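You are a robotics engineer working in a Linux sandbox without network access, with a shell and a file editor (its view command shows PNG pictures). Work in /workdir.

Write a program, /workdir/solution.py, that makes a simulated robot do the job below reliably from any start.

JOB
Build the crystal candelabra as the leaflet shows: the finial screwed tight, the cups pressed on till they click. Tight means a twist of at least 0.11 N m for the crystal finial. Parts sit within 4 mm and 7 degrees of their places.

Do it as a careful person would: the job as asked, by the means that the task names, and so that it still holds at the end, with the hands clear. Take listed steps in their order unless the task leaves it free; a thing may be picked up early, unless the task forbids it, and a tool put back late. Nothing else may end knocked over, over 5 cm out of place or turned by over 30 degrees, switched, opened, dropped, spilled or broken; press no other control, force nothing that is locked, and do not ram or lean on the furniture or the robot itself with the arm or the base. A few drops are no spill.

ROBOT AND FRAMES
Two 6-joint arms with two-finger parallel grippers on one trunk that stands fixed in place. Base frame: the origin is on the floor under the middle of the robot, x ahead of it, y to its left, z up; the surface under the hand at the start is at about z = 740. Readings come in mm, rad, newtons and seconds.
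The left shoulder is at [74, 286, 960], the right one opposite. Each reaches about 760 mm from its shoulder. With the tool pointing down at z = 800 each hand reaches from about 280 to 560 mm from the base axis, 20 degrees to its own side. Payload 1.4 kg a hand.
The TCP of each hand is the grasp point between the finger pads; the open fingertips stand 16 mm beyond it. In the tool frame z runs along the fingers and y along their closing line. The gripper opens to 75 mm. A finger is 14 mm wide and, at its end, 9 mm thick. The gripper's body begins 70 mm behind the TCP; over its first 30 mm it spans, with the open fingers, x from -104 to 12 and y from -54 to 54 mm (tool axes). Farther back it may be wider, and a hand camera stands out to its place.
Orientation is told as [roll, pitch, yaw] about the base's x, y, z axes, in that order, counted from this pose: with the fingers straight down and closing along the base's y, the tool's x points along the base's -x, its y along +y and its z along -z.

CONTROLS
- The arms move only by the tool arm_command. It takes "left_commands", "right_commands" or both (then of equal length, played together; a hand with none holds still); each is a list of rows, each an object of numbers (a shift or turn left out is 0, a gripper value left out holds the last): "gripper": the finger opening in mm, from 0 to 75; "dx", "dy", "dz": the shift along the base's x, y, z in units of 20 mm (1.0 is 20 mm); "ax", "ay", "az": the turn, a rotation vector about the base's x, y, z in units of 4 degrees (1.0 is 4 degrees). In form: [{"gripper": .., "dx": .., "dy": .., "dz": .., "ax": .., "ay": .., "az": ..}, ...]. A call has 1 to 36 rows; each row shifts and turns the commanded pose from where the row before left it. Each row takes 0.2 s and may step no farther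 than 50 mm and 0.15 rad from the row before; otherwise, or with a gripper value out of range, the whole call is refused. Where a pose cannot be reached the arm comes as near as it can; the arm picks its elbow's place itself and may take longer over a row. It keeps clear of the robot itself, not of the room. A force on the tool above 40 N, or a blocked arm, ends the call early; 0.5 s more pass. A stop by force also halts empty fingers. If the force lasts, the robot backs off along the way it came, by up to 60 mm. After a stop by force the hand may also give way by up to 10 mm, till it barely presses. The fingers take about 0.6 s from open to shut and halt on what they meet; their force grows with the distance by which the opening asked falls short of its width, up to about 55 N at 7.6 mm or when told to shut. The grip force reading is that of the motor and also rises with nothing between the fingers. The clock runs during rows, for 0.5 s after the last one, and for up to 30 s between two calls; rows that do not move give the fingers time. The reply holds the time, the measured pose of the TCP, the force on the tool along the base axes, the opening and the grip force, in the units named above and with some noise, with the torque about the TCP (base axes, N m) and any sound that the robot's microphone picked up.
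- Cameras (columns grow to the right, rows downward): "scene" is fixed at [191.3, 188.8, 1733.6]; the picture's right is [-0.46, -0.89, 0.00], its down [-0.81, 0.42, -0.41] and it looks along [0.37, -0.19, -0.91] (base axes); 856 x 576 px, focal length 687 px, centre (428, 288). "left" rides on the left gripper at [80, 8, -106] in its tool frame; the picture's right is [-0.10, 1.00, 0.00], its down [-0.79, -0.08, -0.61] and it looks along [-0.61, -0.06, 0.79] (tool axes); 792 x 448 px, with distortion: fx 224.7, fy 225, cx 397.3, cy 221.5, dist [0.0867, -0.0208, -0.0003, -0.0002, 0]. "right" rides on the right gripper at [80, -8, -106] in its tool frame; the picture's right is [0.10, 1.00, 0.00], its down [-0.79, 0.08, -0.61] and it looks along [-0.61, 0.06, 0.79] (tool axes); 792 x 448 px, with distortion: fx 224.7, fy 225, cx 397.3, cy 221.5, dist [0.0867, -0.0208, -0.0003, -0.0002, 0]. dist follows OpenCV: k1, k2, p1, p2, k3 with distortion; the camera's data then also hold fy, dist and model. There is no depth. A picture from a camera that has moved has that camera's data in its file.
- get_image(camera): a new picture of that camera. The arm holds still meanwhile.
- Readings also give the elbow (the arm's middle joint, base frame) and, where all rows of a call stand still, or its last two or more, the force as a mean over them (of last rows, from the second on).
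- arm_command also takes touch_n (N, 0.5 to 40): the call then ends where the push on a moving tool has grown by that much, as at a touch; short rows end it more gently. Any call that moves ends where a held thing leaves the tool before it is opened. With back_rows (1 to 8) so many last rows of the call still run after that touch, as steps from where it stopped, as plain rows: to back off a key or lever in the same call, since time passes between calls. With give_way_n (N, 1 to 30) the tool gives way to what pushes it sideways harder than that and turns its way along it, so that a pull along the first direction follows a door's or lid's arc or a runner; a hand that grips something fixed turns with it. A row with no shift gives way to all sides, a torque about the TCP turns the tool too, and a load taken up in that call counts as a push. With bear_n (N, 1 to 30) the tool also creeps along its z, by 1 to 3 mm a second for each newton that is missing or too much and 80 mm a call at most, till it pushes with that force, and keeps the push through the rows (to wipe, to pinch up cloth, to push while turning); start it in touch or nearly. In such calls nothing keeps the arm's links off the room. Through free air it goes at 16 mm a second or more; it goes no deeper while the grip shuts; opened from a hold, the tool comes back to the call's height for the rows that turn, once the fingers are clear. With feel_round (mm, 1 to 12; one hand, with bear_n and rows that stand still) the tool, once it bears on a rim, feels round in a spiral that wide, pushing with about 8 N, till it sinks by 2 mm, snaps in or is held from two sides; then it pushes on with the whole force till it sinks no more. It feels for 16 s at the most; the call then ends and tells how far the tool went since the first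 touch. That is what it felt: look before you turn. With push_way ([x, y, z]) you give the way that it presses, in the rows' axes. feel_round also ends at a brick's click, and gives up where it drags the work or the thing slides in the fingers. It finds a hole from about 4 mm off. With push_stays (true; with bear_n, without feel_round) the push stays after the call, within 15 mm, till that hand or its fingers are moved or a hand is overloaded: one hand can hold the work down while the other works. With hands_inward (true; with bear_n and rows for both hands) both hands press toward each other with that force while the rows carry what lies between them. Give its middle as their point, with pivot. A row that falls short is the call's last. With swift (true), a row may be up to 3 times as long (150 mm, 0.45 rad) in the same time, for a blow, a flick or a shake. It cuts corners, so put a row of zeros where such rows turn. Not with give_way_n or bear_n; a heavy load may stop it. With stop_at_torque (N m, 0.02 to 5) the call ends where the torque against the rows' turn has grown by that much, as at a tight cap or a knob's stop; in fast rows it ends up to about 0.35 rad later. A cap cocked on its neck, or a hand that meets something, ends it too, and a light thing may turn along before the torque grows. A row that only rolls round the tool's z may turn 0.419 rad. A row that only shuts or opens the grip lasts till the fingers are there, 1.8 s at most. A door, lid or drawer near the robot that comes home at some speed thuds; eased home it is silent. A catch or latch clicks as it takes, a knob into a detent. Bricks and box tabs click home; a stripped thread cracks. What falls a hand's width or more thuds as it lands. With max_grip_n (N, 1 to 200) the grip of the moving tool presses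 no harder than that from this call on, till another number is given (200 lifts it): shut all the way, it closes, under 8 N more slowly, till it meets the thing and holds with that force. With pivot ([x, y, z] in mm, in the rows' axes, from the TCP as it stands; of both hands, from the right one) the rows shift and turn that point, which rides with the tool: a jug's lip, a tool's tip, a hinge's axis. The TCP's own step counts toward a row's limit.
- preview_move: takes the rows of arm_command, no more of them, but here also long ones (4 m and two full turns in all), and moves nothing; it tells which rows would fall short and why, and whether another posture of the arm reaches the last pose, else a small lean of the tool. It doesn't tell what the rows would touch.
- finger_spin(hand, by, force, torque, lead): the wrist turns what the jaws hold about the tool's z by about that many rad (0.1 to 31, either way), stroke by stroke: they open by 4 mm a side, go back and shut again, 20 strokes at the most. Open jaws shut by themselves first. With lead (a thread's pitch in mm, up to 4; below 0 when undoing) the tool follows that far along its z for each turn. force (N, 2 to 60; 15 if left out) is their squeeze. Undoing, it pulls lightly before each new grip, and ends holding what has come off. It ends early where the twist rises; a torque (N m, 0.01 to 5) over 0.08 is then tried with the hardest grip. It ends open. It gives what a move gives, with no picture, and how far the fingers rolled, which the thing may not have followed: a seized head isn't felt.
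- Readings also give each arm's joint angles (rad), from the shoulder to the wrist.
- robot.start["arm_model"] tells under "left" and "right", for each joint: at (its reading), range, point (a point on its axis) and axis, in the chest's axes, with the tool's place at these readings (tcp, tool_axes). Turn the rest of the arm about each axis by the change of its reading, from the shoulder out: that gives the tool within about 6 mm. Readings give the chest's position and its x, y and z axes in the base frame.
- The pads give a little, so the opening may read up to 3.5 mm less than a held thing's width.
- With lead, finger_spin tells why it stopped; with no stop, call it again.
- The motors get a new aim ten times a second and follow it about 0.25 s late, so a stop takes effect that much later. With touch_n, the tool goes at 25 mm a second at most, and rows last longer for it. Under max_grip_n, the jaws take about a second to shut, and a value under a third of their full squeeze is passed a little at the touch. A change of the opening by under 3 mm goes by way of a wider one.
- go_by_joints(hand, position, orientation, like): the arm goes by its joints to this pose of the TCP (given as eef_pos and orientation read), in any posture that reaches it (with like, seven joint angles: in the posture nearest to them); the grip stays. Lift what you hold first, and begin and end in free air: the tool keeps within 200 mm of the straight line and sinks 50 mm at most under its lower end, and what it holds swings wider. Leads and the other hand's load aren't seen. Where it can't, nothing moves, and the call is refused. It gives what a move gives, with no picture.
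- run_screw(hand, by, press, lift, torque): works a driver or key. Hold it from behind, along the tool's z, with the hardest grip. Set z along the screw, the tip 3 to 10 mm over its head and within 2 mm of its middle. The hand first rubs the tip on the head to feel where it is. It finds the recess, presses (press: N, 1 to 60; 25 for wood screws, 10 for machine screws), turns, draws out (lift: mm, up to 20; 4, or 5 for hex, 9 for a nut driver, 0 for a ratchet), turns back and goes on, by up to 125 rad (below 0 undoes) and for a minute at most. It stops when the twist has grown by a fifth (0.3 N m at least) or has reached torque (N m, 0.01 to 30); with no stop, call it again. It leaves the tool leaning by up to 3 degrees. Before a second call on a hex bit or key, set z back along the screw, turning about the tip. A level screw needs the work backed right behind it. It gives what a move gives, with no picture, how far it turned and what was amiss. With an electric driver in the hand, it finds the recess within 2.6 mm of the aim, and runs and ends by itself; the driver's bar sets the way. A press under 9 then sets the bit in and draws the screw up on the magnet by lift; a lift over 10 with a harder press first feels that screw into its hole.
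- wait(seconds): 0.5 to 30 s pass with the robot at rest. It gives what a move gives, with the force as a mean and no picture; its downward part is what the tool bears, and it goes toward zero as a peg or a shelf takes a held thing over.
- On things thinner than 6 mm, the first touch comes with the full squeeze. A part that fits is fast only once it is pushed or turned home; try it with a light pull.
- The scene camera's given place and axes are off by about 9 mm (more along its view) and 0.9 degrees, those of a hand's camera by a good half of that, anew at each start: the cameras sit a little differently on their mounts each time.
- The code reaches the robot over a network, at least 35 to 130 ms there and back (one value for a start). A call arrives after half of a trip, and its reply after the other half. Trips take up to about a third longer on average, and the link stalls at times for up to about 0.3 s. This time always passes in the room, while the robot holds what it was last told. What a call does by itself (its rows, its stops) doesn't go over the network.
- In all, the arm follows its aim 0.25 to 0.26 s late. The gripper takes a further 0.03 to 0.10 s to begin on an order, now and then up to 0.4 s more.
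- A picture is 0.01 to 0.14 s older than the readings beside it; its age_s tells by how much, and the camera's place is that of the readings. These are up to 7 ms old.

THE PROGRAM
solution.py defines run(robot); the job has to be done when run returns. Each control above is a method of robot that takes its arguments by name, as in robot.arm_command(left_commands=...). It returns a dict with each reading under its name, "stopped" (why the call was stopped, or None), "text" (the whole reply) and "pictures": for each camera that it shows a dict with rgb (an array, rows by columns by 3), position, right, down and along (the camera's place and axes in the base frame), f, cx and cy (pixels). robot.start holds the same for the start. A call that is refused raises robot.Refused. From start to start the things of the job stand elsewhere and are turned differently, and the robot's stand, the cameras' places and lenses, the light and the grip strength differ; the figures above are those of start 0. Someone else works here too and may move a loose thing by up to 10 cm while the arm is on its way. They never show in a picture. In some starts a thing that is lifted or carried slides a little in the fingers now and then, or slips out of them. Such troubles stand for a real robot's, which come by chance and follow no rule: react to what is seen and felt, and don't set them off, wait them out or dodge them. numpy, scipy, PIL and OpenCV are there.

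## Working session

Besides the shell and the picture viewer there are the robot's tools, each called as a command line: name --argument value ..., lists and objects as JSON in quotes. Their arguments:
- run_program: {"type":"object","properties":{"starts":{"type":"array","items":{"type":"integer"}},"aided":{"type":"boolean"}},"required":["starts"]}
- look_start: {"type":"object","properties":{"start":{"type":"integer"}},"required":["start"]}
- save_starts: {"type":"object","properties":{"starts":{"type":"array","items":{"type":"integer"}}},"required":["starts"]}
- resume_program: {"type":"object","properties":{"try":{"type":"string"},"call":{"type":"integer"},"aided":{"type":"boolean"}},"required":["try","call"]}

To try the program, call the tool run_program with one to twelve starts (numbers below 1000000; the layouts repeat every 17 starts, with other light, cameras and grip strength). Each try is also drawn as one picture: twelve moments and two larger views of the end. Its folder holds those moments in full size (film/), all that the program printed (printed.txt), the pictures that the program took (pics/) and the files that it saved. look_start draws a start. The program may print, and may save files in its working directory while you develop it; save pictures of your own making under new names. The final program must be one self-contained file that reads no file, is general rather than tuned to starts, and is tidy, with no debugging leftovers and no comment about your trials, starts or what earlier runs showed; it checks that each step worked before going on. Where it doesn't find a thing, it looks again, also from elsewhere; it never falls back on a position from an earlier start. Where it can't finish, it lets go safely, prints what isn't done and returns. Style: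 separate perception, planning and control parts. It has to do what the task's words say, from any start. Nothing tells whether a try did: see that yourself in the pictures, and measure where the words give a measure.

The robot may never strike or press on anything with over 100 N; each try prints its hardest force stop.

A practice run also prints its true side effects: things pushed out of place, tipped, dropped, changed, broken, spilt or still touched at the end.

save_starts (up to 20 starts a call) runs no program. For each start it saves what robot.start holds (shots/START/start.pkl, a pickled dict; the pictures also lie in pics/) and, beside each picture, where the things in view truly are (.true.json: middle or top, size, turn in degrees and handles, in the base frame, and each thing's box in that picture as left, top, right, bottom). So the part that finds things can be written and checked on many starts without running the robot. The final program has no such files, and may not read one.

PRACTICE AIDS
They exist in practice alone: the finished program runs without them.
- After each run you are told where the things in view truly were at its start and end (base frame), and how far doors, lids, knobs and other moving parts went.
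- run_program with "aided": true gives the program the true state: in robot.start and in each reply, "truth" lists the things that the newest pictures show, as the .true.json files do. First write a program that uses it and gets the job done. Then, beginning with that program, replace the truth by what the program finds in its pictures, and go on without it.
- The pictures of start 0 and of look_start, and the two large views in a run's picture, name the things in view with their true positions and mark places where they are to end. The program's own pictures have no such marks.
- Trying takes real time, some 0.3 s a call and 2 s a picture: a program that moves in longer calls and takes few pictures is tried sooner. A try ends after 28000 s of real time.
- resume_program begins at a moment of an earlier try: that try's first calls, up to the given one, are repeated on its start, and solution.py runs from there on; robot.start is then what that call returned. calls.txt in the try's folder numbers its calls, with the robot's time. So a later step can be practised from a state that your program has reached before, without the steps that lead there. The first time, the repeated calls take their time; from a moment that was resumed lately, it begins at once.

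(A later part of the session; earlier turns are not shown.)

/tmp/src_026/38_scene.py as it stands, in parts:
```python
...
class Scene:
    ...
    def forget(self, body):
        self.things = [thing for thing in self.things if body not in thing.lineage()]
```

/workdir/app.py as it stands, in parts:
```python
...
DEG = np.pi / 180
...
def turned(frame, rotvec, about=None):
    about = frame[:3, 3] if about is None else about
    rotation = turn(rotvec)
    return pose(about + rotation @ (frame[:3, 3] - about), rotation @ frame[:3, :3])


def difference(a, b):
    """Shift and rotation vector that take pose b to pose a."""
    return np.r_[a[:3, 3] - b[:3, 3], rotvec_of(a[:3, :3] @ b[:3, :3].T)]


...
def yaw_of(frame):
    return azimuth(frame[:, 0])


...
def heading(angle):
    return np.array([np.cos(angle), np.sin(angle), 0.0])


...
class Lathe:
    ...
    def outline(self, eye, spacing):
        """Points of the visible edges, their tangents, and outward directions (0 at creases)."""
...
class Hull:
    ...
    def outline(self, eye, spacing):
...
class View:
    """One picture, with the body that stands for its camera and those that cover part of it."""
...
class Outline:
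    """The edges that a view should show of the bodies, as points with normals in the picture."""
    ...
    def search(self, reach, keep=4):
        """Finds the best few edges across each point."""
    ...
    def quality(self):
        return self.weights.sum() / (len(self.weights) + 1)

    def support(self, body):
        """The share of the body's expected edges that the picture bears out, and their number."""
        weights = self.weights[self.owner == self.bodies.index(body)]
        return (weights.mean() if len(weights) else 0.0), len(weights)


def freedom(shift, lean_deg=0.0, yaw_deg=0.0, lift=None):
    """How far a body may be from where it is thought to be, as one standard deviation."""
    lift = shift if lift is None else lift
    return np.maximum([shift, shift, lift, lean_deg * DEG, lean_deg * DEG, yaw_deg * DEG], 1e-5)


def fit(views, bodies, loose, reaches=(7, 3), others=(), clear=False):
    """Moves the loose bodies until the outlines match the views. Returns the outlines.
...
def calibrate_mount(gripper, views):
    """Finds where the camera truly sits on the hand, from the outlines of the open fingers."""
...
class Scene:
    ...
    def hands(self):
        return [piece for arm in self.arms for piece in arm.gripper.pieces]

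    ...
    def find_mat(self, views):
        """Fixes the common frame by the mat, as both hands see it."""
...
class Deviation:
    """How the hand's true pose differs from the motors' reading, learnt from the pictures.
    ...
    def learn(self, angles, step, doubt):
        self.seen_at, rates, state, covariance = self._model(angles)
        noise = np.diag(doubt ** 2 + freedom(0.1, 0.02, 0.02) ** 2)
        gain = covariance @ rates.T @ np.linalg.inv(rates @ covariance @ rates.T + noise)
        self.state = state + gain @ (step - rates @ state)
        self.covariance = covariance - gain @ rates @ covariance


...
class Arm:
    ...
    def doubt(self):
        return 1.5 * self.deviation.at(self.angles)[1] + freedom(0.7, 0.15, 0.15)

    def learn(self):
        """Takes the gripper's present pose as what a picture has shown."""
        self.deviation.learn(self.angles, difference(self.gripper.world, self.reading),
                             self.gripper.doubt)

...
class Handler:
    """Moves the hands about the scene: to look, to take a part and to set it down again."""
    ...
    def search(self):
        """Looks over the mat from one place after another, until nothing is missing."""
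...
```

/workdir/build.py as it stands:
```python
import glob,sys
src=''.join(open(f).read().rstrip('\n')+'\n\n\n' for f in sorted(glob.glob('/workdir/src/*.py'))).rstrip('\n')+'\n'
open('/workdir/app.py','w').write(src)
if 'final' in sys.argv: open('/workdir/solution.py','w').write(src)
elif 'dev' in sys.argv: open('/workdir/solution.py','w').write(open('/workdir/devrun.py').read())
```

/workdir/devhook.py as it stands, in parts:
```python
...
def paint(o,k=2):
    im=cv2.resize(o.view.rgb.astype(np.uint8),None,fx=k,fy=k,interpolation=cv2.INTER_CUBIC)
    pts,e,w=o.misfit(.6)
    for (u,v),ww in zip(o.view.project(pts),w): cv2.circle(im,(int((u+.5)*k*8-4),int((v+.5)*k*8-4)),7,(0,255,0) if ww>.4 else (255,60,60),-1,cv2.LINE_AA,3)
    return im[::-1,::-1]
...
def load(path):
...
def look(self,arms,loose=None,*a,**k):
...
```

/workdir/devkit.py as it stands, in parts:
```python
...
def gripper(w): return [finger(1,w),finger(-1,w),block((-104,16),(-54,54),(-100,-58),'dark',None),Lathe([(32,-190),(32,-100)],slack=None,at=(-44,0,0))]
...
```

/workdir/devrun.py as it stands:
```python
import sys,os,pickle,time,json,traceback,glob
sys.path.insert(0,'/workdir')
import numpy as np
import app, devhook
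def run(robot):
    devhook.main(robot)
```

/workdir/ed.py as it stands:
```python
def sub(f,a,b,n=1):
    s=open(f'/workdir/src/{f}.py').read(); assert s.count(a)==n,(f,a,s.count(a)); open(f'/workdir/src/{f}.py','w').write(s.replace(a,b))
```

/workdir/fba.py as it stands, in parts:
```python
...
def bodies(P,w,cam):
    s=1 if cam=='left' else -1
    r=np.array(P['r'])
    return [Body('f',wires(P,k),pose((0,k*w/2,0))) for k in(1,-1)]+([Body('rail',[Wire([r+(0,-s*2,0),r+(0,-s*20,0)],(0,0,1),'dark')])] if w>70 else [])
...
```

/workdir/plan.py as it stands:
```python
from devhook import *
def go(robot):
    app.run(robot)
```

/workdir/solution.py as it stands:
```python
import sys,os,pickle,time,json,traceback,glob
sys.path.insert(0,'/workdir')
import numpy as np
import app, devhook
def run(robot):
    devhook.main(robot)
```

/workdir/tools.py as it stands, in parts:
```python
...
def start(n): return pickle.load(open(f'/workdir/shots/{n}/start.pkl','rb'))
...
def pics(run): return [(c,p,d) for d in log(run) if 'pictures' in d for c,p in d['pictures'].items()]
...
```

```bash
cd /workdir; ls runs/034_start206 runs/034_start206/pics | head -40; head -30 runs/034_start206/dev.log | cut -c1-250; python3 -c "
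import cv2,numpy as np
a=[cv2.imread('runs/034_start206/looks/%03d.jpg'%i) for i in (3,4)]
cv2.imwrite('tmp/a.png',cv2.resize(np.vstack(a),None,fx=.7,fy=.7,interpolation=cv2.INTER_AREA))"
```

```text
runs/034_start206:
calls.txt
dev.log
film
film.png
looks
pics
printed.txt
replies.pkl
solution.py
state_44_end.pkl

runs/034_start206/pics:
000_left.json
000_left.png
000_right.json
000_right.png
000_scene.json
000_scene.png
002_left.json
002_left.png
005_left.json
005_left.png
007_right.json
007_right.png
010_right.json
010_right.png
013_left.json
013_left.png
016_left.json
016_left.png
019_left.json
019_left.png
021_right.json
021_right.png
024_right.json
024_right.png
026_right.json
026_right.png
029_left.json
1 t4.3 l n7 d[129.5 140.1 -45.3   0.9 -17.2  -0.4] at[387.7 224.7 960.3] lag[-0.8 -0.6  2.7  0.  -0.3 -0.2] F[-0.6, -0.8, 0.7] T[0.0, -0.01, 0.02] w20.3 g0.0   
  LOOK 1 cpu0.3 l q0.68/196 d[ 6.8  7.7 -2.7 -1.2 -0.9 -0.9]
3 t6.6 l n6 d[ -28.  -125.6    1.5    1.8    1.2   -9.2] at[361.2 101.1 959.7] lag[ 0.8  1.5  0.6 -0.4  0.  -0. ] F[-1.2, 1.8, -1.2] T[-0.03, -0.03, -0.01] w20.3 g0.0   
  LOOK 2 cpu0.3 l q0.69/238 d[-3.3  0.2  0.3  0.   0.2  0.1]
5 t9.9 r n10 d[156.  271.  -44.6   2.5 -20.5  -1.6] at[ 381.4 -227.9  953.4] lag[-2.2 -0.8 -0.9 -0.1  0.2  0.3] F[-2.9, -1.5, -2.1] T[-0.01, -0.01, 0.02] w20.1 g0.1   
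  LOOK 3 cpu0.3 r q0.31/207 d[-32.3   9.3 -12.7   1.7  -9.7  -0.1]
7 t12.1 r n5 d[ 20.9 111.1   1.9  -1.6  10.8  10.1] at[ 404.5 -117.4  955.5] lag[-0.  -1.5 -0.7 -0.2 -0.3 -0.1] F[-4.3, -1.3, -2.4] T[-0.01, -0.06, 0.03] w20.1 g0.1   
  LOOK 4 cpu0.3 r q0.03/226 d[0. 0. 0. 0. 0. 0.]
## stock ['foot', 'pink barrel bead', 'crystal finial', 'pink crystal drop', 'pink crystal drop', 'pink crystal drop', 'pink crystal drop', 'white taper candle', 'white taper candle', 'white taper candle'] [('rack', [511.0, -235.0, 741.0], 0), ('bead
9 t44.4 l n8 d[ 93.2 183.9 -24.   -1.8   1.4 -25.2] at[453.5 283.6 936.2] lag[-0.1  0.1  1.1  0.4 -0.1  0.3] F[-1.9, -0.1, -0.8] T[0.03, -0.02, -0.02] w20.3 g0.0   
follow candle cup [ 427.  -157.2  740.7] False [ 427.  -157.2  740.7]
follow candle cup [ 428.7 -317.6  740.7] False [ 428.7 -317.6  740.7]
follow candle cup [ 426.3 -212.7  740.7] False [ 426.3 -212.7  740.7]
follow candle cup [ 648.4 -134.8  740.7] False [ 648.4 -134.8  740.7]
  LOOK 5 cpu3.7 l q0.53/770 d[ 1.4  0.2  4.   0.6 -0.8  0.1]
     LOW rack@511,-235:0.32/135 cup@427,-157:0.12/29 cup@429,-318:0.16/23 cup@426,-213:0.21/24 cup@648,-135:0.22/25
11 t50.9 l n9 d[-108.5 -254.4   -5.5    1.1   -1.6   10.1] at[345.8  29.7 930.7] lag[ 0.7  0.6  1.1 -0.4 -0.1 -0.1] F[-1.5, 1.9, -1.0] T[-0.03, -0.03, -0.01] w20.3 g0.0   
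## follow rack [ 511.1 -234.9  740.7] True [ 533.6 -241.2  740.7]
## follow candle cup [ 427.  -157.2  740.7] True [ 453.  -265.1  740.7]
## follow candle cup [ 428.7 -317.6  740.7] True [ 454.7 -210.2  740.7]
## follow candle cup [ 426.3 -212.7  740.7] True [ 455.9 -154.4  740.7]
  LOOK 6 cpu5.9 l q0.70/671 d[-2.7  1.6 -2.7  0.3  0.2 -0.1]
13 t59.0 l n7 d[144.8 127.5  43.6  -1.2   3.3 -20. ] at[487.2 156.9 973.9] lag[-2.7  0.2  0.7  0.  -0.1  0.1] F[-4.8, 1.6, -3.1] T[-0.01, -0.05, 0.0] w20.3 g0.0   
  LOOK 7 cpu0.7 l q0.65/632 d[ 1.5 -0.7  0.7  0.1  0.2  0.1]
15 t62.3 r n8 d[  74.1 -202.8  -29.8    2.7   -7.2   24.5] at[ 477.1 -316.7  925.6] lag[-1.5  2.1 -0.8  0.  -0.  -0. ] F[-0.2, 0.3, 0.3] T[-0.02, 0.04, -0.06] w20.1 g0.1   
follow rhinestone spacer [396.3 220.5 740.7] False [396.3 220.5 740.7]
## follow candle cup [ 454.7 -210.2  740.7] True [ 416.4 -320.1  740.7]
follow crystal ball bead [397.8 295.5 740.7] False [397.8 295.5 740.7]
follow rhinestone spacer [396.3 220.5 740.7] False [396.3 220.5 740.7]
  LOOK 8 cpu3.0 r q0.04/811 d[0. 0. 0. 0. 0. 0.]
```

View /workdir/tmp/a.png

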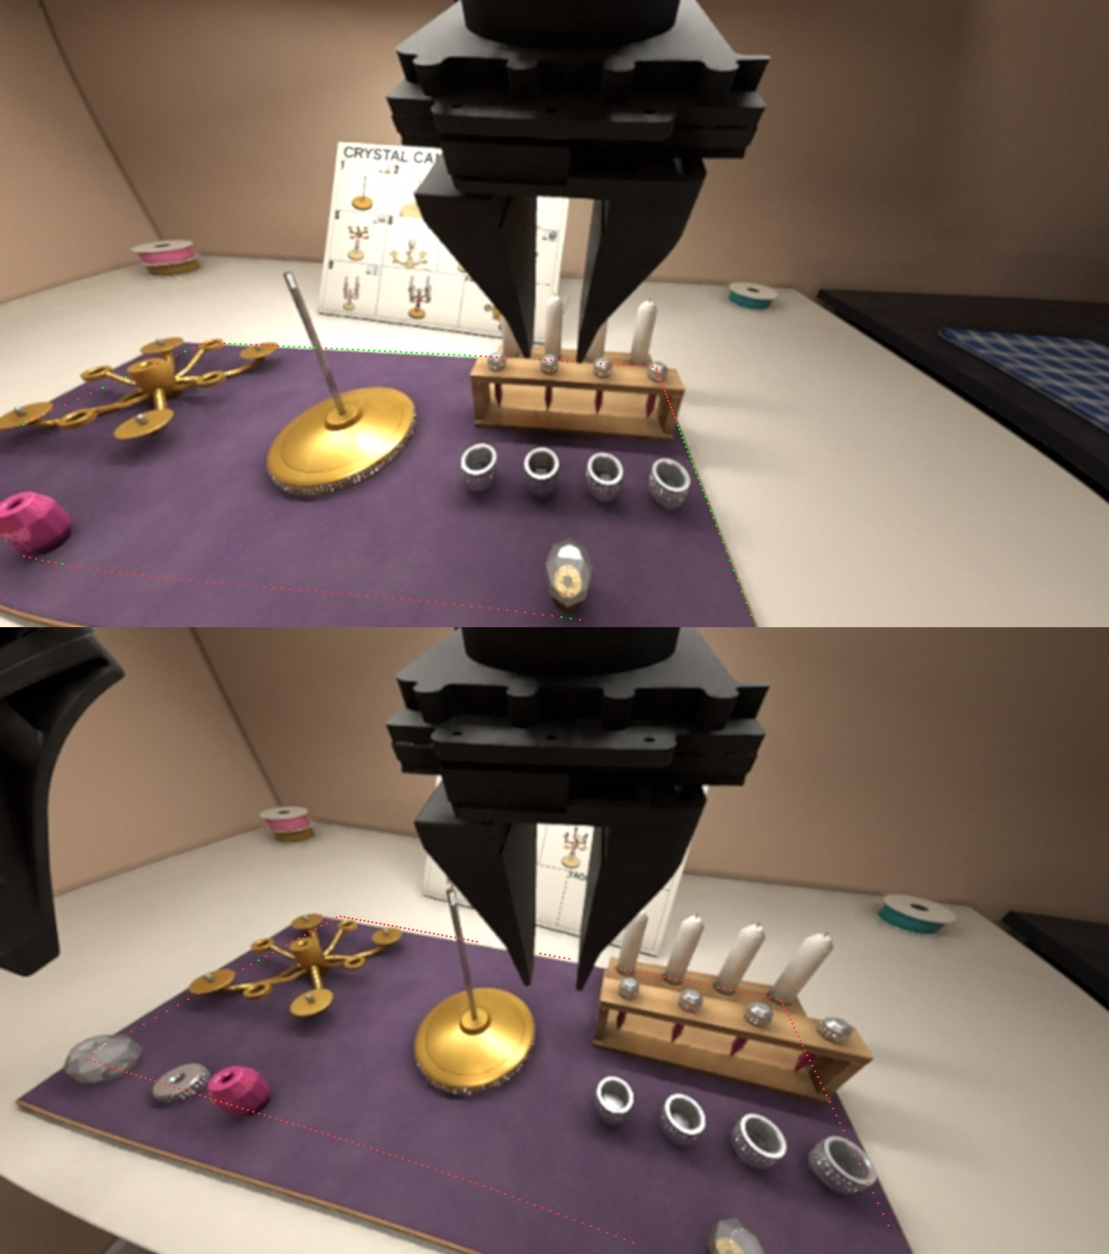

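save_starts --starts '[206,210,300,301,302,303,304,305,306,307,308,309,310,311,312,313,314,315,316,317]'

```text
shots/206: start.pkl, pics/000_scene.true.json, pics/000_right.true.json, pics/000_left.true.json
shots/210: start.pkl, pics/000_scene.true.json, pics/000_right.true.json, pics/000_left.true.json
shots/300: start.pkl, pics/000_scene.true.json, pics/000_right.true.json, pics/000_left.true.json
shots/301: start.pkl, pics/000_scene.true.json, pics/000_right.true.json, pics/000_left.true.json
shots/302: start.pkl, pics/000_scene.true.json, pics/000_right.true.json, pics/000_left.true.json
shots/303: start.pkl, pics/000_scene.true.json, pics/000_right.true.json, pics/000_left.true.json
shots/304: start.pkl, pics/000_scene.true.json, pics/000_right.true.json, pics/000_left.true.json
shots/305: start.pkl, pics/000_scene.true.json, pics/000_right.true.json, pics/000_left.true.json
shots/306: start.pkl, pics/000_scene.true.json, pics/000_right.true.json, pics/000_left.true.json
shots/307: start.pkl, pics/000_scene.true.json, pics/000_right.true.json, pics/000_left.true.json
shots/308: start.pkl, pics/000_scene.true.json, pics/000_right.true.json, pics/000_left.true.json
shots/309: start.pkl, pics/000_scene.true.json, pics/000_right.true.json, pics/000_left.true.json
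shots/310: start.pkl, pics/000_scene.true.json, pics/000_right.true.json, pics/000_left.true.json
shots/311: start.pkl, pics/000_scene.true.json, pics/000_right.true.json, pics/000_left.true.json
shots/312: start.pkl, pics/000_scene.true.json, pics/000_right.true.json, pics/000_left.true.json
shots/313: start.pkl, pics/000_scene.true.json, pics/000_right.true.json, pics/000_left.true.json
shots/314: start.pkl, pics/000_scene.true.json, pics/000_right.true.json, pics/000_left.true.json
shots/315: start.pkl, pics/000_scene.true.json, pics/000_right.true.json, pics/000_left.true.json
shots/316: start.pkl, pics/000_scene.true.json, pics/000_right.true.json, pics/000_left.true.json
shots/317: start.pkl, pics/000_scene.true.json, pics/000_right.true.json, pics/000_left.true.json
```

```bash
cd /workdir; ls shots; cat src/10_geometry.py | sed -n 1,140p
```

```text
0
1
10
1000
1001
1002
1003
1004
1005
1006
1007
1008
1009
1010
1011
1012
1013
11
12
13
14
15
16
17
2
20
206
21
210
3
300
301
302
303
304
305
306
307
308
309
310
311
312
313
314
315
316
317
34
37
38
4
5
6
7
8
9
"""Builds the crystal candelabra: ball, spacer, barrel, crown, finial, drops, cups, candles.

Perception fits the outlines of the kit's shapes to the pictures of the two hand cameras.
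That locates the cameras, the parts and whatever a hand holds in one common frame.
Planning picks the hand poses, and control moves the arms there and feels the parts home.
Lengths are in mm, angles in rad unless a name says otherwise, forces in N.
"""
import itertools

import cv2
import numpy as np
from scipy.spatial import ConvexHull
from scipy.spatial.transform import Rotation

# ======================================================================== geometry

UP = np.array([0.0, 0.0, 1.0])
FINGERS_DOWN = np.diag([-1.0, 1.0, -1.0])
DEG = np.pi / 180


def unit(v):
    v = np.asarray(v, float)
    return v / np.maximum(np.linalg.norm(v, axis=-1, keepdims=True), 1e-12)


def turn(rotvec):
    return cv2.Rodrigues(np.asarray(rotvec, float))[0]


def rotvec_of(rotation):
    return cv2.Rodrigues(np.ascontiguousarray(rotation))[0].ravel()


def pose(position=(0, 0, 0), rotation=None):
    result = np.eye(4)
    result[:3, 3] = position
    if rotation is not None:
        result[:3, :3] = rotation
    return result


def upright(x, y, z, yaw=0.0):
    return pose((x, y, z), turn(UP * yaw))


def inverse(frame):
    return pose(-frame[:3, 3] @ frame[:3, :3], frame[:3, :3].T)


def place(frame, points):
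    return np.asarray(points, float) @ frame[:3, :3].T + frame[:3, 3]


def unplace(frame, points):
    return (np.asarray(points, float) - frame[:3, 3]) @ frame[:3, :3]


def shifted(frame, shift):
    return pose(frame[:3, 3] + shift, frame[:3, :3])


def raised(frame, height):
    return shifted(frame, UP * height)


def drawn_back(frame, distance):
    return frame @ pose((0, 0, -distance))


def turned(frame, rotvec, about=None):
    about = frame[:3, 3] if about is None else about
    rotation = turn(rotvec)
    return pose(about + rotation @ (frame[:3, 3] - about), rotation @ frame[:3, :3])


def difference(a, b):
    """Shift and rotation vector that take pose b to pose a."""
    return np.r_[a[:3, 3] - b[:3, 3], rotvec_of(a[:3, :3] @ b[:3, :3].T)]


def stepped(frame, step):
    return shifted(turned(frame, step[3:]), step[:3])


def swing(a, b):
    """The shortest rotation vector from direction a to direction b."""
    axis = np.cross(unit(a), unit(b))
    if np.linalg.norm(axis) < 1e-9 and np.dot(a, b) < 0:
        return np.pi * unit(np.cross(a, (0.6, 0.48, 0.64)))
    return unit(axis) * np.arctan2(np.linalg.norm(axis), unit(a) @ unit(b))


def yaw_of(frame):
    return azimuth(frame[:, 0])


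def lean_of(frame):
    return np.arccos(np.clip(frame[2, 2], -1, 1))


def wrapped(angle, period=2 * np.pi):
    return (angle + period / 2) % period - period / 2


def azimuth(vector):
    return np.arctan2(vector[1], vector[0])


def heading(angle):
    return np.array([np.cos(angle), np.sin(angle), 0.0])


def first(pair):
    return pair[0]


def spread(start, end, spacing):
    """Points along a line at about that spacing."""
    count = int(np.clip(np.linalg.norm(end - start) / spacing, 1, 120))
    share = (np.arange(count) + 0.5) / count
    return start + share[:, None] * (end - start)


class Lathe:
    """A solid of revolution. Its profile (radius, height) runs from below round the outside.

    Slack is how far the true outline may be from the model's; None if it is not to be looked for.
    """

    hollow = False

    def __init__(self, profile, colour=None, slack=0.15, creases=(), at=(0, 0, 0), axis=UP):
        self.profile = np.array(profile, float)
        self.colour, self.slack = colour, slack
        self.crease = np.isin(np.arange(1, len(profile) - 1), creases)
        self.frame = pose(at, turn(swing(UP, axis)))
        self.run = np.diff(self.profile, axis=0)
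        self.normal = unit(self.run[:, ::-1] * (1, -1))
        low, high = self.profile[:, 1].min(), self.profile[:, 1].max()
```

```bash
cd /workdir; export OMP_NUM_THREADS=1 OPENBLAS_NUM_THREADS=1; cat > t20.py <<'E'
# first bearings, offline, on saved starts
import sys,pickle,time,devhook
from devhook import *
class R:
    def __init__(s,st): s.start=st
def go(n,draw=False):
    st=pickle.load(open(f'shots/{n}/start.pkl','rb')); h=Handler(R(st)); t=time.process_time()
    views=[View(st['pictures'][a.side],a.gripper.camera) for a in h.arms]
    fits=[calibrate_mount(a.gripper,[v]) for a,v in zip(h.arms,views)]
    ok=h.scene.find_mat(views)
    if not ok: print(n,'no mat'); return
    out=fit(views,[h.scene.mat],{h.scene.mat:freedom(.001)},(3,),h.scene.hands())
    print(n,np.round(fits,2).tolist(),'mat',h.scene.mat.position,round(yaw_of(h.scene.mat.world)/DEG),*[f"{a.side[0]} {o.support(h.scene.mat)[0]:.2f}/{o.support(h.scene.mat)[1]} d{difference(a.gripper.world,a.reading)/U}" for a,o in zip(h.arms,out)],f'{time.process_time()-t:.1f}s',flush=True)
    if draw: cv2.imwrite('tmp/a.png',np.vstack([paint(o,1.5) if 0 else cv2.resize(paint(o),None,fx=.7,fy=.7,interpolation=cv2.INTER_AREA) for o in out])[...,::-1])
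if __name__=='__main__':
    L=sys.argv[1:]
    for n in L: go(n,len(L)==1)
E
python3 t20.py $(ls shots | sort -n | awk 'NR%2') > tmp/o1 & python3 t20.py $(ls shots | sort -n | awk 'NR%2==0') > tmp/o2; wait; sort -n tmp/o1 tmp/o2; python3 t20.py 206
```

```text
0 [0.67, 0.63] mat [493.8  -8.4 746.7] 1 l 0.78/169 d[ 0.4  1.2 -1.9  2.2  1.8  1.2] r 0.70/185 d[-0.5 -1.3  1.4  0.3 -0.6 -0.6] 2.0s
1 [0.66, 0.65] mat [497.7  -3.4 746.3] 0 l 0.76/215 d[-0.8 -3.5 -1.  -2.9 -4.   1.3] r 0.68/201 d[ 0.5  3.8  0.7 -1.3  0.1 -2.6] 2.2s
2 [0.62, 0.63] mat [498.5 -10.7 747.6] 0 l 0.76/198 d[ 0.2 -1.5  0.1 -3.5 -1.   0.4] r 0.71/98 d[-0.4  1.9 -0.8 -2.8 -0.3  0.7] 2.0s
3 [0.69, 0.62] mat [494.6  -5.  745.9] 1 l 0.81/183 d[-2.6  1.3 -1.9  0.7  2.7 -2.4] r 0.68/183 d[ 2.6 -1.3  1.7  0.7  2.3 -0.7] 2.2s
4 [0.68, 0.65] mat [495.4   7.4 747.3] 1 l 0.79/225 d[-0.7  0.  -1.3 -0.9 -4.6 -1.4] r 0.68/97 d[ 0.4  0.1  0.7 -2.6 -1.3  0.2] 1.8s
5 [0.68, 0.64] mat [492.  -13.  748.3] 1 l 0.78/171 d[-1.8 -2.7 -1.1  1.5 -0.6 -1.2] r 0.66/123 d[ 1.6  2.7  0.3  1.2  1.4 -2.5] 1.9s
6 [0.63, 0.61] mat [495.7  -2.9 746.9] 0 l 0.78/172 d[ 0.9  0.1 -2.   1.9 -1.6 -1. ] r 0.68/199 d[-1.1  0.2  1.5 -2.6  2.7  2.5] 2.1s
7 [0.66, 0.67] mat [496.7  -0.7 746.5] 1 l 0.78/205 d[-4.2 -4.7 -1.9 -2.4 -1.3 -2.7] r 0.70/210 d[ 4.   5.   1.5 -0.7 -0.8 -2.5] 2.0s
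8 [0.71, 0.66] mat [494.5  -5.7 748.1] 0 l 0.78/180 d[-0.8  1.8 -0.5  1.6  1.1 -3.2] r 0.72/115 d[ 0.9 -1.7 -0.2 -0.7  1.5  1.2] 1.9s
9 [0.69, 0.63] mat [493.  -13.4 747.3] 0 l 0.79/206 d[-0.4  1.2 -1.8  0.7 -0.9  0.2] r 0.70/101 d[ 0.3 -1.2  1.2 -1.1 -1.6 -1.6] 1.9s
10 [0.69, 0.61] mat [489.4 -21.5 746.3] -1 l 0.80/167 d[-0.2  0.9 -1.3  0.7  1.  -1.1] r 0.71/202 d[ 0.2 -0.9  1.   0.1  2.   0.8] 1.8s
11 [0.62, 0.63] mat [495.8  -8.9 745.4] 0 l 0.76/162 d[ 0.9  1.4 -1.1  0.   2.8  4.8] r 0.70/200 d[-1.  -1.4  1.   0.4  2.5 -3.3] 2.1s
12 [0.67, 0.63] mat [497.   -6.7 745.6] 0 l 0.80/169 d[ 0.2 -0.6 -1.3 -0.6  0.5  0.1] r 0.67/178 d[-0.3  0.7  1.2  1.   2.9 -0.2] 2.0s
13 [0.65, 0.61] mat [496.8  -3.3 748.1] 0 l 0.78/167 d[ 0.2  0.9 -0.3  0.5  0.5  1.1] r 0.73/104 d[-0.4 -0.9 -0.4 -0.2 -0.3 -0.4] 1.9s
14 [0.64, 0.7] mat [496.8 -10.  748.1] 0 l 0.76/169 d[ 0.8 -1.4  0.3  0.3 -0.8  0.8] r 0.68/142 d[-0.9  1.3 -1.1  1.5  1.5  1.2] 1.9s
15 [0.65, 0.62] mat [491.6 -17.3 752.3] 0 l 0.78/166 d[-1.4 -2.   2.8  1.7  0.  -1.2] r 0.64/158 d[ 1.1  1.9 -4.6  5.2  0.2 -1.5] 2.1s
16 [0.64, 0.65] mat [488.7 -19.  746.3] -2 l 0.76/171 d[ 0.9 -0.5 -1.2 -0.3  0.9  0.4] r 0.70/194 d[-0.9  0.7  0.8 -1.1  2.1  0.6] 1.8s
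17 [0.63, 0.66] mat [494.7  -6.9 747.3] 0 l 0.78/211 d[ 0.5  3.2 -0.2  1.4  2.   0.7] r 0.73/108 d[-0.7 -3.4 -0.4  0.6 -1.5 -0.9] 1.9s
20 [0.65, 0.65] mat [493.9 -13.3 750.8] 0 l 0.75/153 d[-2.5  0.7  2.8  0.5  2.7 -3.4] r 0.64/146 d[ 2.  -0.7 -4.2  3.6 -0.6 -2.1] 1.8s
21 [0.68, 0.64] mat [497.    6.6 750.8] 1 l 0.79/213 d[-0.9 -2.2  1.8 -1.2 -4.3 -1.5] r 0.71/100 d[ 0.6  2.4 -3.2 -2.3 -1.8  0.4] 2.0s
34 [0.65, 0.7] mat [495.4  -9.6 745.2] 0 l 0.75/192 d[ 0.2 -0.7 -2.7  2.   1.7  0.8] r 0.69/204 d[-0.4  0.5  2.7 -0.1 -0.6 -0.7] 2.1s
37 [0.61, 0.67] mat [493.8 -11.5 746.5] 0 l 0.78/211 d[-3.  -0.9 -0.6 -0.2  2.6 -3.9] r 0.74/116 d[ 2.6  1.   0.2  3.2  0.1 -2.5] 2.1s
38 [0.64, 0.59] mat [497.2   6.9 747.5] 1 l 0.79/208 d[-1.1 -1.  -1.4 -1.5 -4.7 -2.1] r 0.75/89 d[ 0.8  1.3  0.8 -2.4 -1.2  0.3] 2.1s
206 [0.63, 0.63] mat [496.2  -6.  740.7] -1 l 0.75/187 d[ 0.1  2.9 -4.3 -3.  -1.1 -0.8] r 0.64/115 d[-0.2 -2.6  5.4  0.4  3.6  1. ] 1.8s
210 [0.68, 0.7] mat [495.6 -10.6 749.1] 0 l 0.80/211 d[ 0.3 -3.4 -1.8  1.6 -2.1 -1.4] r 0.67/137 d[-0.4  3.3  0.8  1.6  3.1  2.9] 1.9s
300 [0.61, 0.7] mat [496.1 -10.9 744. ] 0 l 0.76/169 d[ 1.8 -0.7 -2.5  0.   3.2  5.2] r 0.67/198 d[-1.9  0.6  2.7  0.3  2.2 -3.4] 2.0s
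301 [0.71, 0.64] mat [495.2 -12.8 747.4] 0 l 0.81/201 d[-1.  -4.3 -0.1 -1.2  0.5 -1.1] r 0.67/152 d[ 0.9  4.5 -0.5  3.5  0.6 -0.1] 2.0s
302 [0.61, 0.68] mat [497.  -10.8 745.5] 0 l 0.75/216 d[ 0.3 -0.6 -4.8 -0.4  0.2  1.3] r 0.70/201 d[-0.5  0.7  4.7 -2.  -1.2 -1. ] 2.0s
303 [0.71, 0.67] mat [496.9  -6.8 746.9] -1 l 0.77/197 d[ 1.1  0.4 -1.5  0.8 -0.9  0.8] r 0.69/190 d[-1.2 -0.3  1.  -1.4  1.6  0.6] 2.0s
304 [0.67, 0.69] mat [491.8 -16.6 747.8] 0 l 0.78/168 d[-1.4 -2.4 -1.5  1.6  0.1 -1.3] r 0.75/143 d[ 1.   2.2  0.8  4.9  1.1 -1.5] 2.0s
305 [0.64, 0.67] mat [488.5 -24.9 749.2] -1 l 0.78/203 d[ 0.6 -1.8 -0.4 -0.7  0.8  0.6] r 0.67/150 d[-0.6  1.7 -0.7  2.1  1.2  1. ] 2.0s
306 [0.59, 0.71] mat [495.9 -10.  745.6] 0 l 0.76/200 d[ 0.6  0.2 -2.7  2.1  1.4  0.9] r 0.69/200 d[-0.8 -0.4  2.5  0.2 -1.  -0.5] 2.1s
307 [0.73, 0.67] mat [499.3  -3.  746.7] 0 l 0.80/188 d[-1.1 -4.7 -0.8 -3.6 -3.3  1.2] r 0.70/106 d[ 0.8  4.9  0.4  0.4  0.1 -2.6] 1.9s
308 [0.65, 0.63] mat [496.7  -4.8 743.6] -1 l 0.79/168 d[-0.1  2.8 -1.8 -3.  -0.2 -1.1] r 0.69/102 d[ 0.  -2.4  2.1 -0.5  3.1  0.8] 2.1s
309 [0.71, 0.69] mat [492.5 -11.4 748.1] 0 l 0.79/171 d[-2.4 -0.2  0.3  1.   2.9 -3. ] r 0.68/139 d[ 2.1  0.2 -1.1  3.7  0.2 -1.7] 1.9s
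310 [0.73, 0.64] mat [495.   10.1 745.1] 0 l 0.81/210 d[-0.9  1.8 -3.9 -1.2 -3.8 -2.6] r 0.66/97 d[ 0.6 -1.7  3.9  0.1  1.5  0.9] 2.1s
311 [0.61, 0.7] mat [494.8  -8.  743.4] 1 l 0.77/218 d[-1.8 -2.5 -4.7  1.5 -0.2 -0.9] r 0.69/199 d[ 1.7  2.8  5.1 -3.   1.8 -2.4] 2.0s
312 [0.69, 0.71] mat [494.5 -12.1 748.7] 0 l 0.77/220 d[ 0.3 -3.2 -2.   1.5 -1.5 -0.9] r 0.74/117 d[-0.5  3.   1.1  1.7  3.2  2.7] 1.9s
313 [0.74, 0.63] mat [496.5  -2.8 745. ] 1 l 0.81/168 d[-3.4 -4.6 -3.6 -2.5 -1.  -2. ] r 0.67/188 d[ 3.2  5.   3.6 -1.4 -1.  -2.3] 2.0s
314 [0.7, 0.62] mat [494.4  -7.9 746.6] 1 l 0.82/203 d[-0.6 -0.3 -2.6  1.8  0.6 -2.4] r 0.66/120 d[ 0.6  0.4  2.3 -1.1  0.7  1.5] 2.1s
315 [0.64, 0.59] mat [492.7 -20.4 745.8] 1 l 0.80/173 d[-0.4 -2.9 -2.9  0.4 -0.9  0.2] r 0.69/208 d[ 0.2  3.   2.7  0.2 -1.8 -1.2] 2.0s
316 [0.62, 0.65] mat [488.9 -28.5 748.3] -1 l 0.77/216 d[-0.5 -0.8 -0.8  0.4  0.8 -1. ] r 0.69/151 d[ 0.4  0.8 -0.   2.6  0.   0.1] 2.2s
317 [0.61, 0.69] mat [495.4 -13.6 747.5] -1 l 0.72/170 d[ 0.4  0.   0.6 -0.3  2.7  4.8] r 0.69/148 d[-0.9 -0.1 -1.2  3.5 -0.4 -3.3] 1.8s
1000 [0.72, 0.71] mat [495.1  -9.3 748.5] 0 l 0.76/205 d[ 0.9 -2.  -0.6  0.5 -0.7  1.1] r 0.73/107 d[-1.   2.  -0.3  1.4  1.6  1.1] 2.0s
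1001 [0.7, 0.71] mat [492.3 -15.6 748.5] 0 l 0.79/208 d[-1.8 -3.1 -0.9  1.7 -0.3 -1.6] r 0.72/150 d[ 1.4  3.  -0.   4.9  0.9 -1.5] 2.0s
1002 [0.7, 0.69] mat [488.5 -25.2 749.3] -1 l 0.78/172 d[ 0.7 -1.2 -0.2 -0.7  0.9  0.6] r 0.68/145 d[-0.8  1.2 -0.9  2.2  1.3  1.2] 1.9s
1003 [0.67, 0.59] mat [494.2  -8.3 746.5] 1 l 0.77/199 d[ 0.9  1.5 -2.3  2.   1.7  1. ] r 0.69/209 d[-1.  -1.7  1.9  0.4 -1.  -0.1] 1.9s
1004 [0.63, 0.67] mat [501.   -3.2 746.8] -1 l 0.75/195 d[-1.1 -4.2 -0.2 -3.3 -3.7  0.5] r 0.64/202 d[ 0.7  4.4 -0.3 -0.9  0.1 -3. ] 2.2s
1005 [0.65, 0.65] mat [493.5  -8.4 743.8] -1 l 0.79/210 d[ 0.5  2.  -1.9 -3.1 -1.1 -0.4] r 0.67/103 d[-0.7 -1.7  2.2 -0.5  2.7  0.9] 2.0s
1006 [0.69, 0.64] mat [493.2 -11.3 746.8] 0 l 0.80/165 d[-2.3 -0.1 -0.2  0.7  2.7 -3.2] r 0.68/133 d[ 1.9  0.1 -0.3  3.6 -0.1 -1.8] 2.0s
1007 [0.69, 0.59] mat [494.2   6.  749.8] 1 l 0.80/223 d[-0.9 -0.2  1.3 -1.  -4.3 -2. ] r 0.70/102 d[ 0.7  0.4 -2.5 -2.  -1.2  0.3] 1.9s
1008 [0.67, 0.71] mat [492.7  -2.8 746. ] 1 l 0.80/172 d[-2.1 -0.  -2.5  1.7 -0.4 -0.9] r 0.66/198 d[ 2.   0.1  2.2 -1.8  2.1 -1.8] 1.9s
1009 [0.67, 0.62] mat [496.3  -4.9 745.8] 0 l 0.81/211 d[ 1.5 -0.7 -4.5  2.  -2.  -0.7] r 0.67/180 d[-1.6  0.9  4.3 -3.   2.3  2.5] 2.1s
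1010 [0.71, 0.68] mat [496.4  -0.6 745.6] 1 l 0.80/214 d[-3.1 -5.7 -2.8 -2.4 -1.3 -2.2] r 0.64/201 d[ 2.9  6.   2.6 -1.2 -0.8 -2.4] 2.2s
1011 [0.68, 0.68] mat [493.3  -4.9 747.2] 1 l 0.82/203 d[-1.   2.4 -1.6  1.8  0.7 -2.8] r 0.67/214 d[ 0.9 -2.3  1.  -2.1 -0.2  1.9] 2.0s
1012 [0.73, 0.61] mat [491.2 -13.3 747.3] 0 l 0.79/207 d[-0.8  1.7 -1.9  0.5 -0.5 -0.3] r 0.70/107 d[ 0.7 -1.7  1.3 -1.  -1.6 -1.6] 1.9s
1013 [0.71, 0.64] mat [488.1 -28.3 748.3] -1 l 0.78/200 d[-0.7 -1.5 -0.6  0.9  1.1 -1.2] r 0.73/140 d[ 0.6  1.5 -0.2  2.7  0.   0.3] 2.1s
206 [0.63, 0.63] mat [496.2  -6.  740.7] -1 l 0.75/187 d[ 0.1  2.9 -4.3 -3.  -1.1 -0.8] r 0.64/115 d[-0.2 -2.6  5.4  0.4  3.6  1. ] 1.9s
```

View /workdir/tmp/a.png

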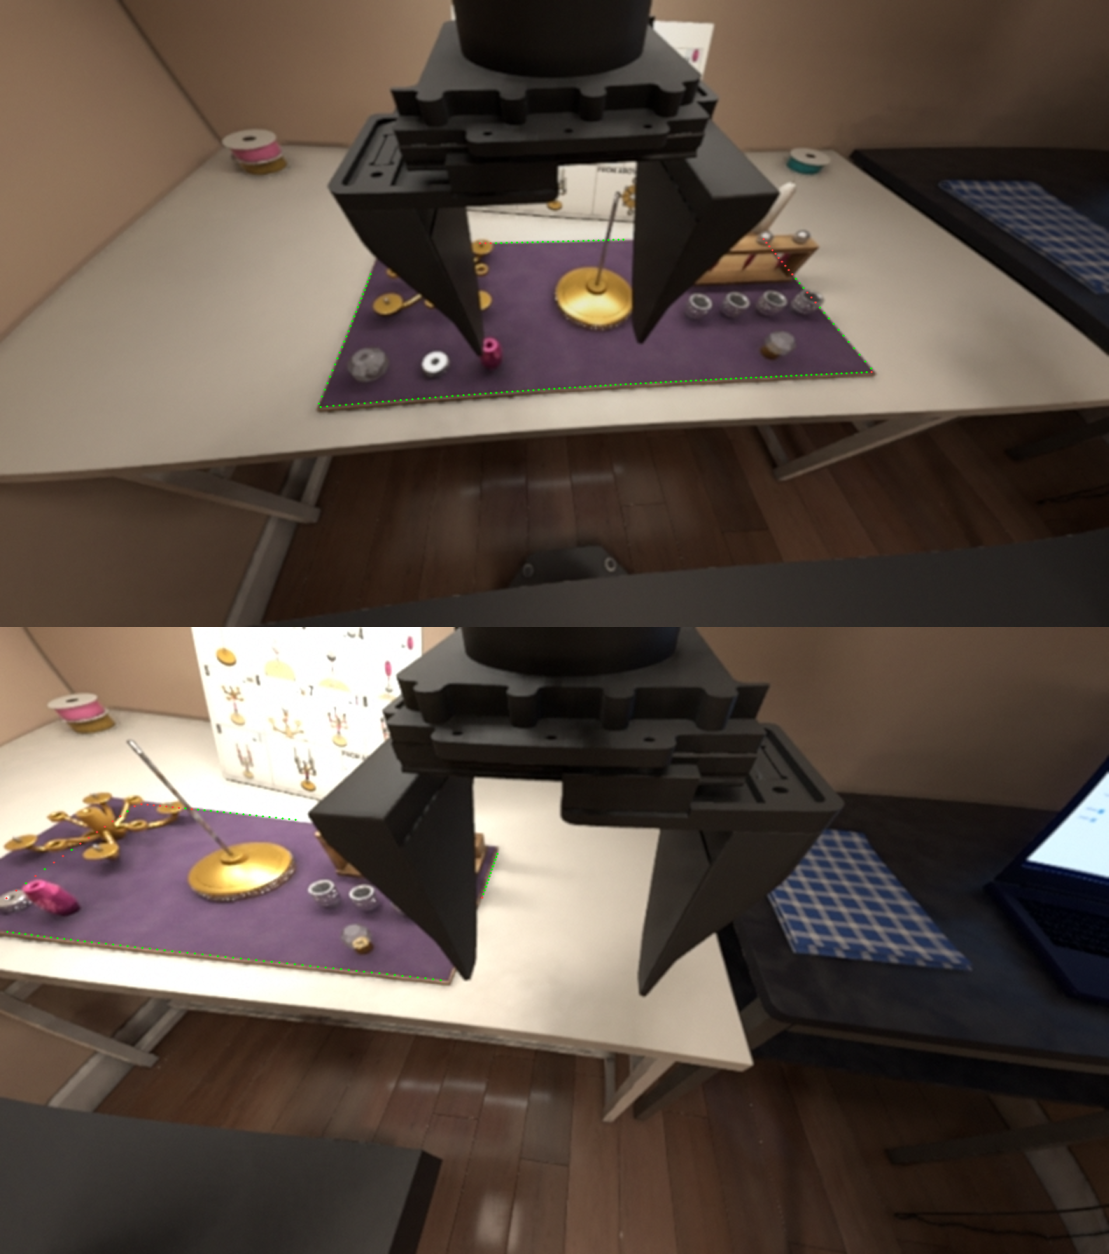

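```bash
cd /workdir; export OMP_NUM_THREADS=1 OPENBLAS_NUM_THREADS=1; ls runs | tr '\n' ' '; echo; cat keep/03[1-4]*/dev.log | grep -c LOOK; for d in keep/03[1-4]*; do case $d in *034_start206) continue;; esac; grep LOOK $d/dev.log | grep -o 'q[01]\.[0-9]*' ; done | sort | uniq -c | head -40; for d in keep/03[1-4]*; do grep -H LOOK $d/dev.log | grep 'q0\.[0-4]' | cut -c1-170 | head -3; done
cat > t21.py <<'E'
# replays a look
import sys,pickle,time,devhook
from devhook import *
def load_look(folder,n):
    b,arms,loose,a,k,truth=load(f'runs/{folder}/looks/{n:03d}.pkl'); pics,_=pickle.load(open(f'runs/{folder}/looks/{n:03d}.pics','rb'))
    for p in pics.values(): p['rgb']=cv2.imdecode(p['rgb'],1)
    b.link.picture=lambda c:pics[c]
    return b,arms,loose,a,k
if __name__=='__main__':
    b,arms,loose,a,k=load_look(sys.argv[1],int(sys.argv[2])); sc=b.scene
    print([x.doubt()/U for x in arms]); pred=[x.gripper.world for x in arms]
    v=sc.views(arms); o0=[Outline(x,[sc.mat]+sc.things,sc.hands()) for x in v]; [o.search(3) for o in o0]; ims=[paint(o) for o in o0]
    t=time.process_time(); out=sc.look(arms,loose,*a,**k)
    print([(round(o.quality(),2),difference(x.gripper.world,p)/U) for o,x,p in zip(out,arms,pred)],time.process_time()-t)
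    cv2.imwrite('tmp/a.png',cv2.resize(np.vstack(ims+[paint(o) for o in out]),None,fx=.6,fy=.6,interpolation=cv2.INTER_AREA)[...,::-1])
E
python3 t21.py 034_start206 3
```

```text
003_start14 005_start0 006_start0 006_start2 006_start3 006_start5 007_start0 008_start0 009_start0 010_start0 011_start0 012_start0 013_start0 014_start0 015_start0 016_start0 017_start0 018_start0 019_start0 020_start0 021_start0 022_start0 023_start0 024_start0 025_start0 026_start1 027_start2 027_start3 028_start4 029_start4 032_start109 032_start112 032_start113 032_start114 032_start115 032_start116 032_start119 032_start121 033_start0 034_start200 034_start201 034_start202 034_start203 034_start204 034_start205 034_start206 034_start207 034_start208 034_start209 034_start210 034_start211 
1264
      1 q0.32
      1 q0.34
      1 q0.36
      1 q0.40
      1 q0.42
      1 q0.43
      1 q0.45
      3 q0.46
      1 q0.48
      3 q0.49
      7 q0.50
      1 q0.51
      1 q0.52
      5 q0.53
      3 q0.54
      5 q0.55
      2 q0.56
      8 q0.57
      5 q0.58
     10 q0.59
     14 q0.60
     30 q0.61
     33 q0.62
     41 q0.63
     58 q0.64
     51 q0.65
     65 q0.66
    115 q0.67
    167 q0.68
    177 q0.69
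    187 q0.70
    169 q0.71
    158 q0.72
    171 q0.73
    119 q0.74
     74 q0.75
     48 q0.76
     44 q0.77
     20 q0.78
      2 q0.79
keep/032_start109/dev.log:  LOOK 102 cpu1.3 r q0.43/311 d[ 1.1 -0.4 -2.1  0.6  0.4  0.4]
keep/032_start109/dev.log:  LOOK 103 cpu2.4 l q0.64/653 d[-1.3  2.8 -0.3 -0.1  0.1  0. ] r q0.46/371 d[ 0.4  2.1 -0.9 -0.6 -0.2 -0.2]
keep/032_start116/dev.log:  LOOK 82 cpu0.9 r q0.46/423 d[ 1.2 -0.2 -0.3  0.6 -0.4 -1.4]
keep/032_start116/dev.log:  LOOK 87 cpu0.8 r q0.40/356 d[-7.3  4.8  4.7  0.6  0.3 -1. ]
keep/032_start116/dev.log:  LOOK 92 cpu0.7 r q0.45/391 d[-4.5 -3.5  0.8  0.9 -0.6 -0.9]
keep/032_start119/dev.log:  LOOK 93 cpu1.3 r q0.48/581 d[ 0.5 -0.3  0.3  0.1 -0.4 -0.5]
keep/032_start119/dev.log:  LOOK 102 cpu0.5 r q0.36/338 d[0.2 1.6 0.8 0.2 0.1 0.1]
keep/032_start121/dev.log:  LOOK 101 cpu0.7 r q0.49/373 d[-1.7  3.7  0.8 -0.7  0.1 -2. ]
keep/032_start121/dev.log:  LOOK 106 cpu0.8 r q0.49/387 d[-1.2 -1.6 -1.1  0.4 -0.5 -0.7]
keep/034_start206/dev.log:  LOOK 3 cpu0.3 r q0.31/207 d[-32.3   9.3 -12.7   1.7  -9.7  -0.1]
keep/034_start206/dev.log:  LOOK 4 cpu0.3 r q0.03/226 d[0. 0. 0. 0. 0. 0.]
keep/034_start206/dev.log:  LOOK 8 cpu3.0 r q0.04/811 d[0. 0. 0. 0. 0. 0.]
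keep/034_start210/dev.log:  LOOK 29 cpu0.8 r q0.32/494 d[ 0.9 -0.5 -0.7  0.1  0.   0.2]
keep/034_start210/dev.log:  LOOK 30 cpu0.8 r q0.34/524 d[-1.4  0.2  0.6  0.2 -0.1  0.1]
keep/034_start210/dev.log:  LOOK 31 cpu1.1 l q0.46/620 d[-0.7 -0.6 -1.  -0.2 -0.6  0.3]
[array([12.9, 12.8,  9.1,  1.7,  1.8,  1.4])]
[(np.float64(0.36), array([-32.3,   9.3, -12.7,   1.7,  -9.7,  -0.1]))] 0.2974528169999999
```

View /workdir/tmp/a.png

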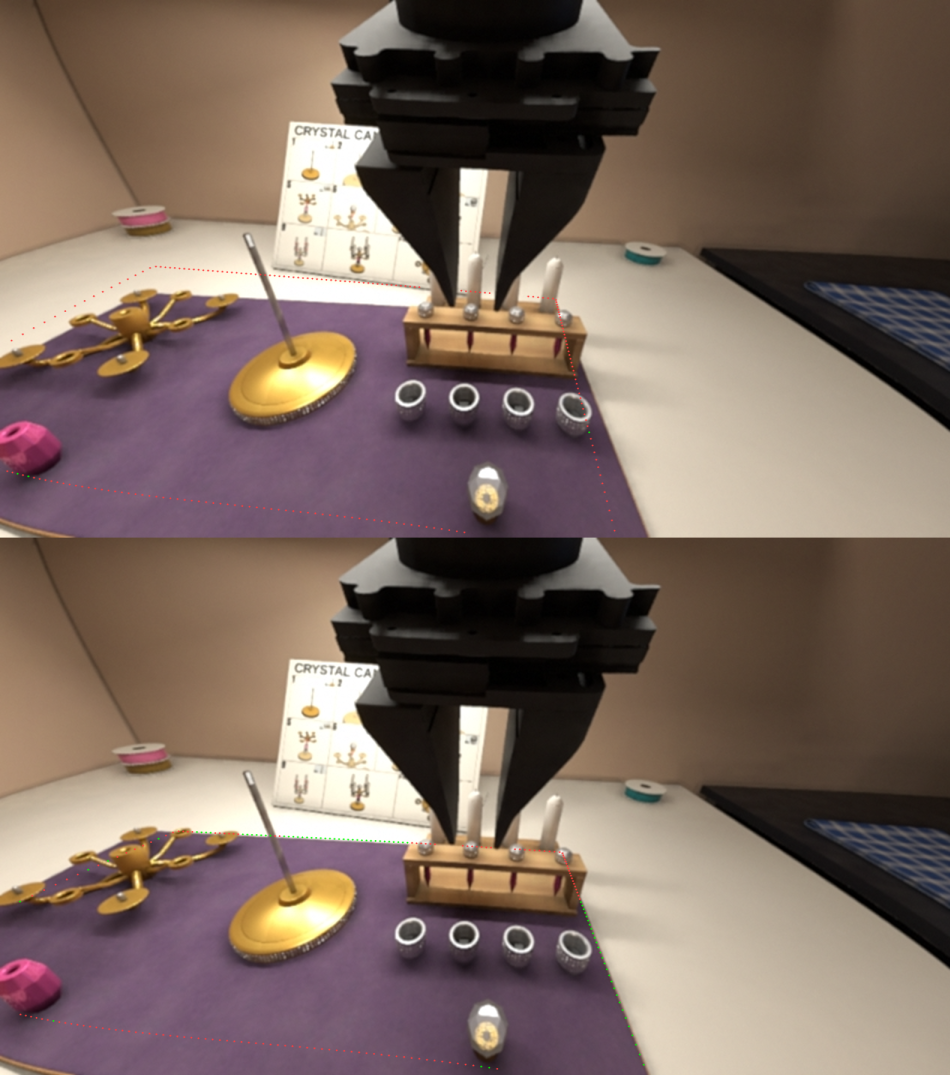

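```bash
cd /workdir; export OMP_NUM_THREADS=1 OPENBLAS_NUM_THREADS=1; cat ed.py; python3 - <<'E'
from ed import sub
sub('38_scene','''        loose, guesses, views = loose or {}, guesses or {}, self.views(arms)
        hands = {arm.gripper: arm.doubt() for arm in arms}
''','''        loose, guesses, views = loose or {}, guesses or {}, self.views(arms)
''')
sub('38_scene','''        wide = max(doubt[:3].max() + 200 * doubt[3:].max() for doubt in hands.values())
        fit(views, steady, hands, (30, 16, 8) if wide > 9 else (14, 7), self.hands() + unsure)
''','''        for arm, view in zip(arms, views):
            register(arm, view, steady, self.hands() + unsure)
        hands = {arm.gripper: arm.doubt() for arm in arms}
''')
sub('38_scene','''            if outline.quality() > self.SEEN:
                arm.learn()
''','''            if outline.quality() > self.SURELY_SEEN - 0.05:
                arm.learn()
''')
sub('35_find','''def rough_mat(''','''def register(arm, view, bodies, others):
    """Fits the hand's pose to its view of the bodies.

    A poor fit is sought again more widely. If that does better, the arm forgets what it had learnt.
    """
    hand, expected, doubt = arm.gripper, arm.gripper.world, arm.doubt()
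    reaches = (30, 16, 8) if doubt[:3].max() + 200 * doubt[3:].max() > 9 else (14, 7)
    quality = fit([view], bodies, {hand: doubt}, reaches, others)[0].quality()
    if quality > 0.5:
        return
    results = [(quality + 0.1, hand.world)]
    for tilt in [np.zeros(3)] + [6 * DEG * heading(k * np.pi / 3) for k in range(6)]:
        hand.world = turned(expected, tilt, hand.camera.position)
        outlines = fit([view], bodies, {hand: freedom(15, 4, 4)}, (50, 25, 12, 6), others)
        results.append((outlines[0].quality(), hand.world))
    hand.world = max(results, key=first)[1]
    if max(results, key=first) is not results[0]:
        arm.forget()


def rough_mat(''')
sub('60_control','''    def _solve(self, hand):''','''    def forget(self):
        self.deviation = Deviation(self.chain)

    def _solve(self, hand):''')
E
python3 build.py dev; python3 t21.py 034_start206 3
```

```text
def sub(f,a,b,n=1):
    s=open(f'/workdir/src/{f}.py').read(); assert s.count(a)==n,(f,a,s.count(a)); open(f'/workdir/src/{f}.py','w').write(s.replace(a,b))
[array([12.9, 12.8,  9.1,  1.7,  1.8,  1.4])]
[(np.float64(0.57), array([ 1.5, 17.8, -2.7,  0.5, -5.5, -1.7]))] 0.843360868
```

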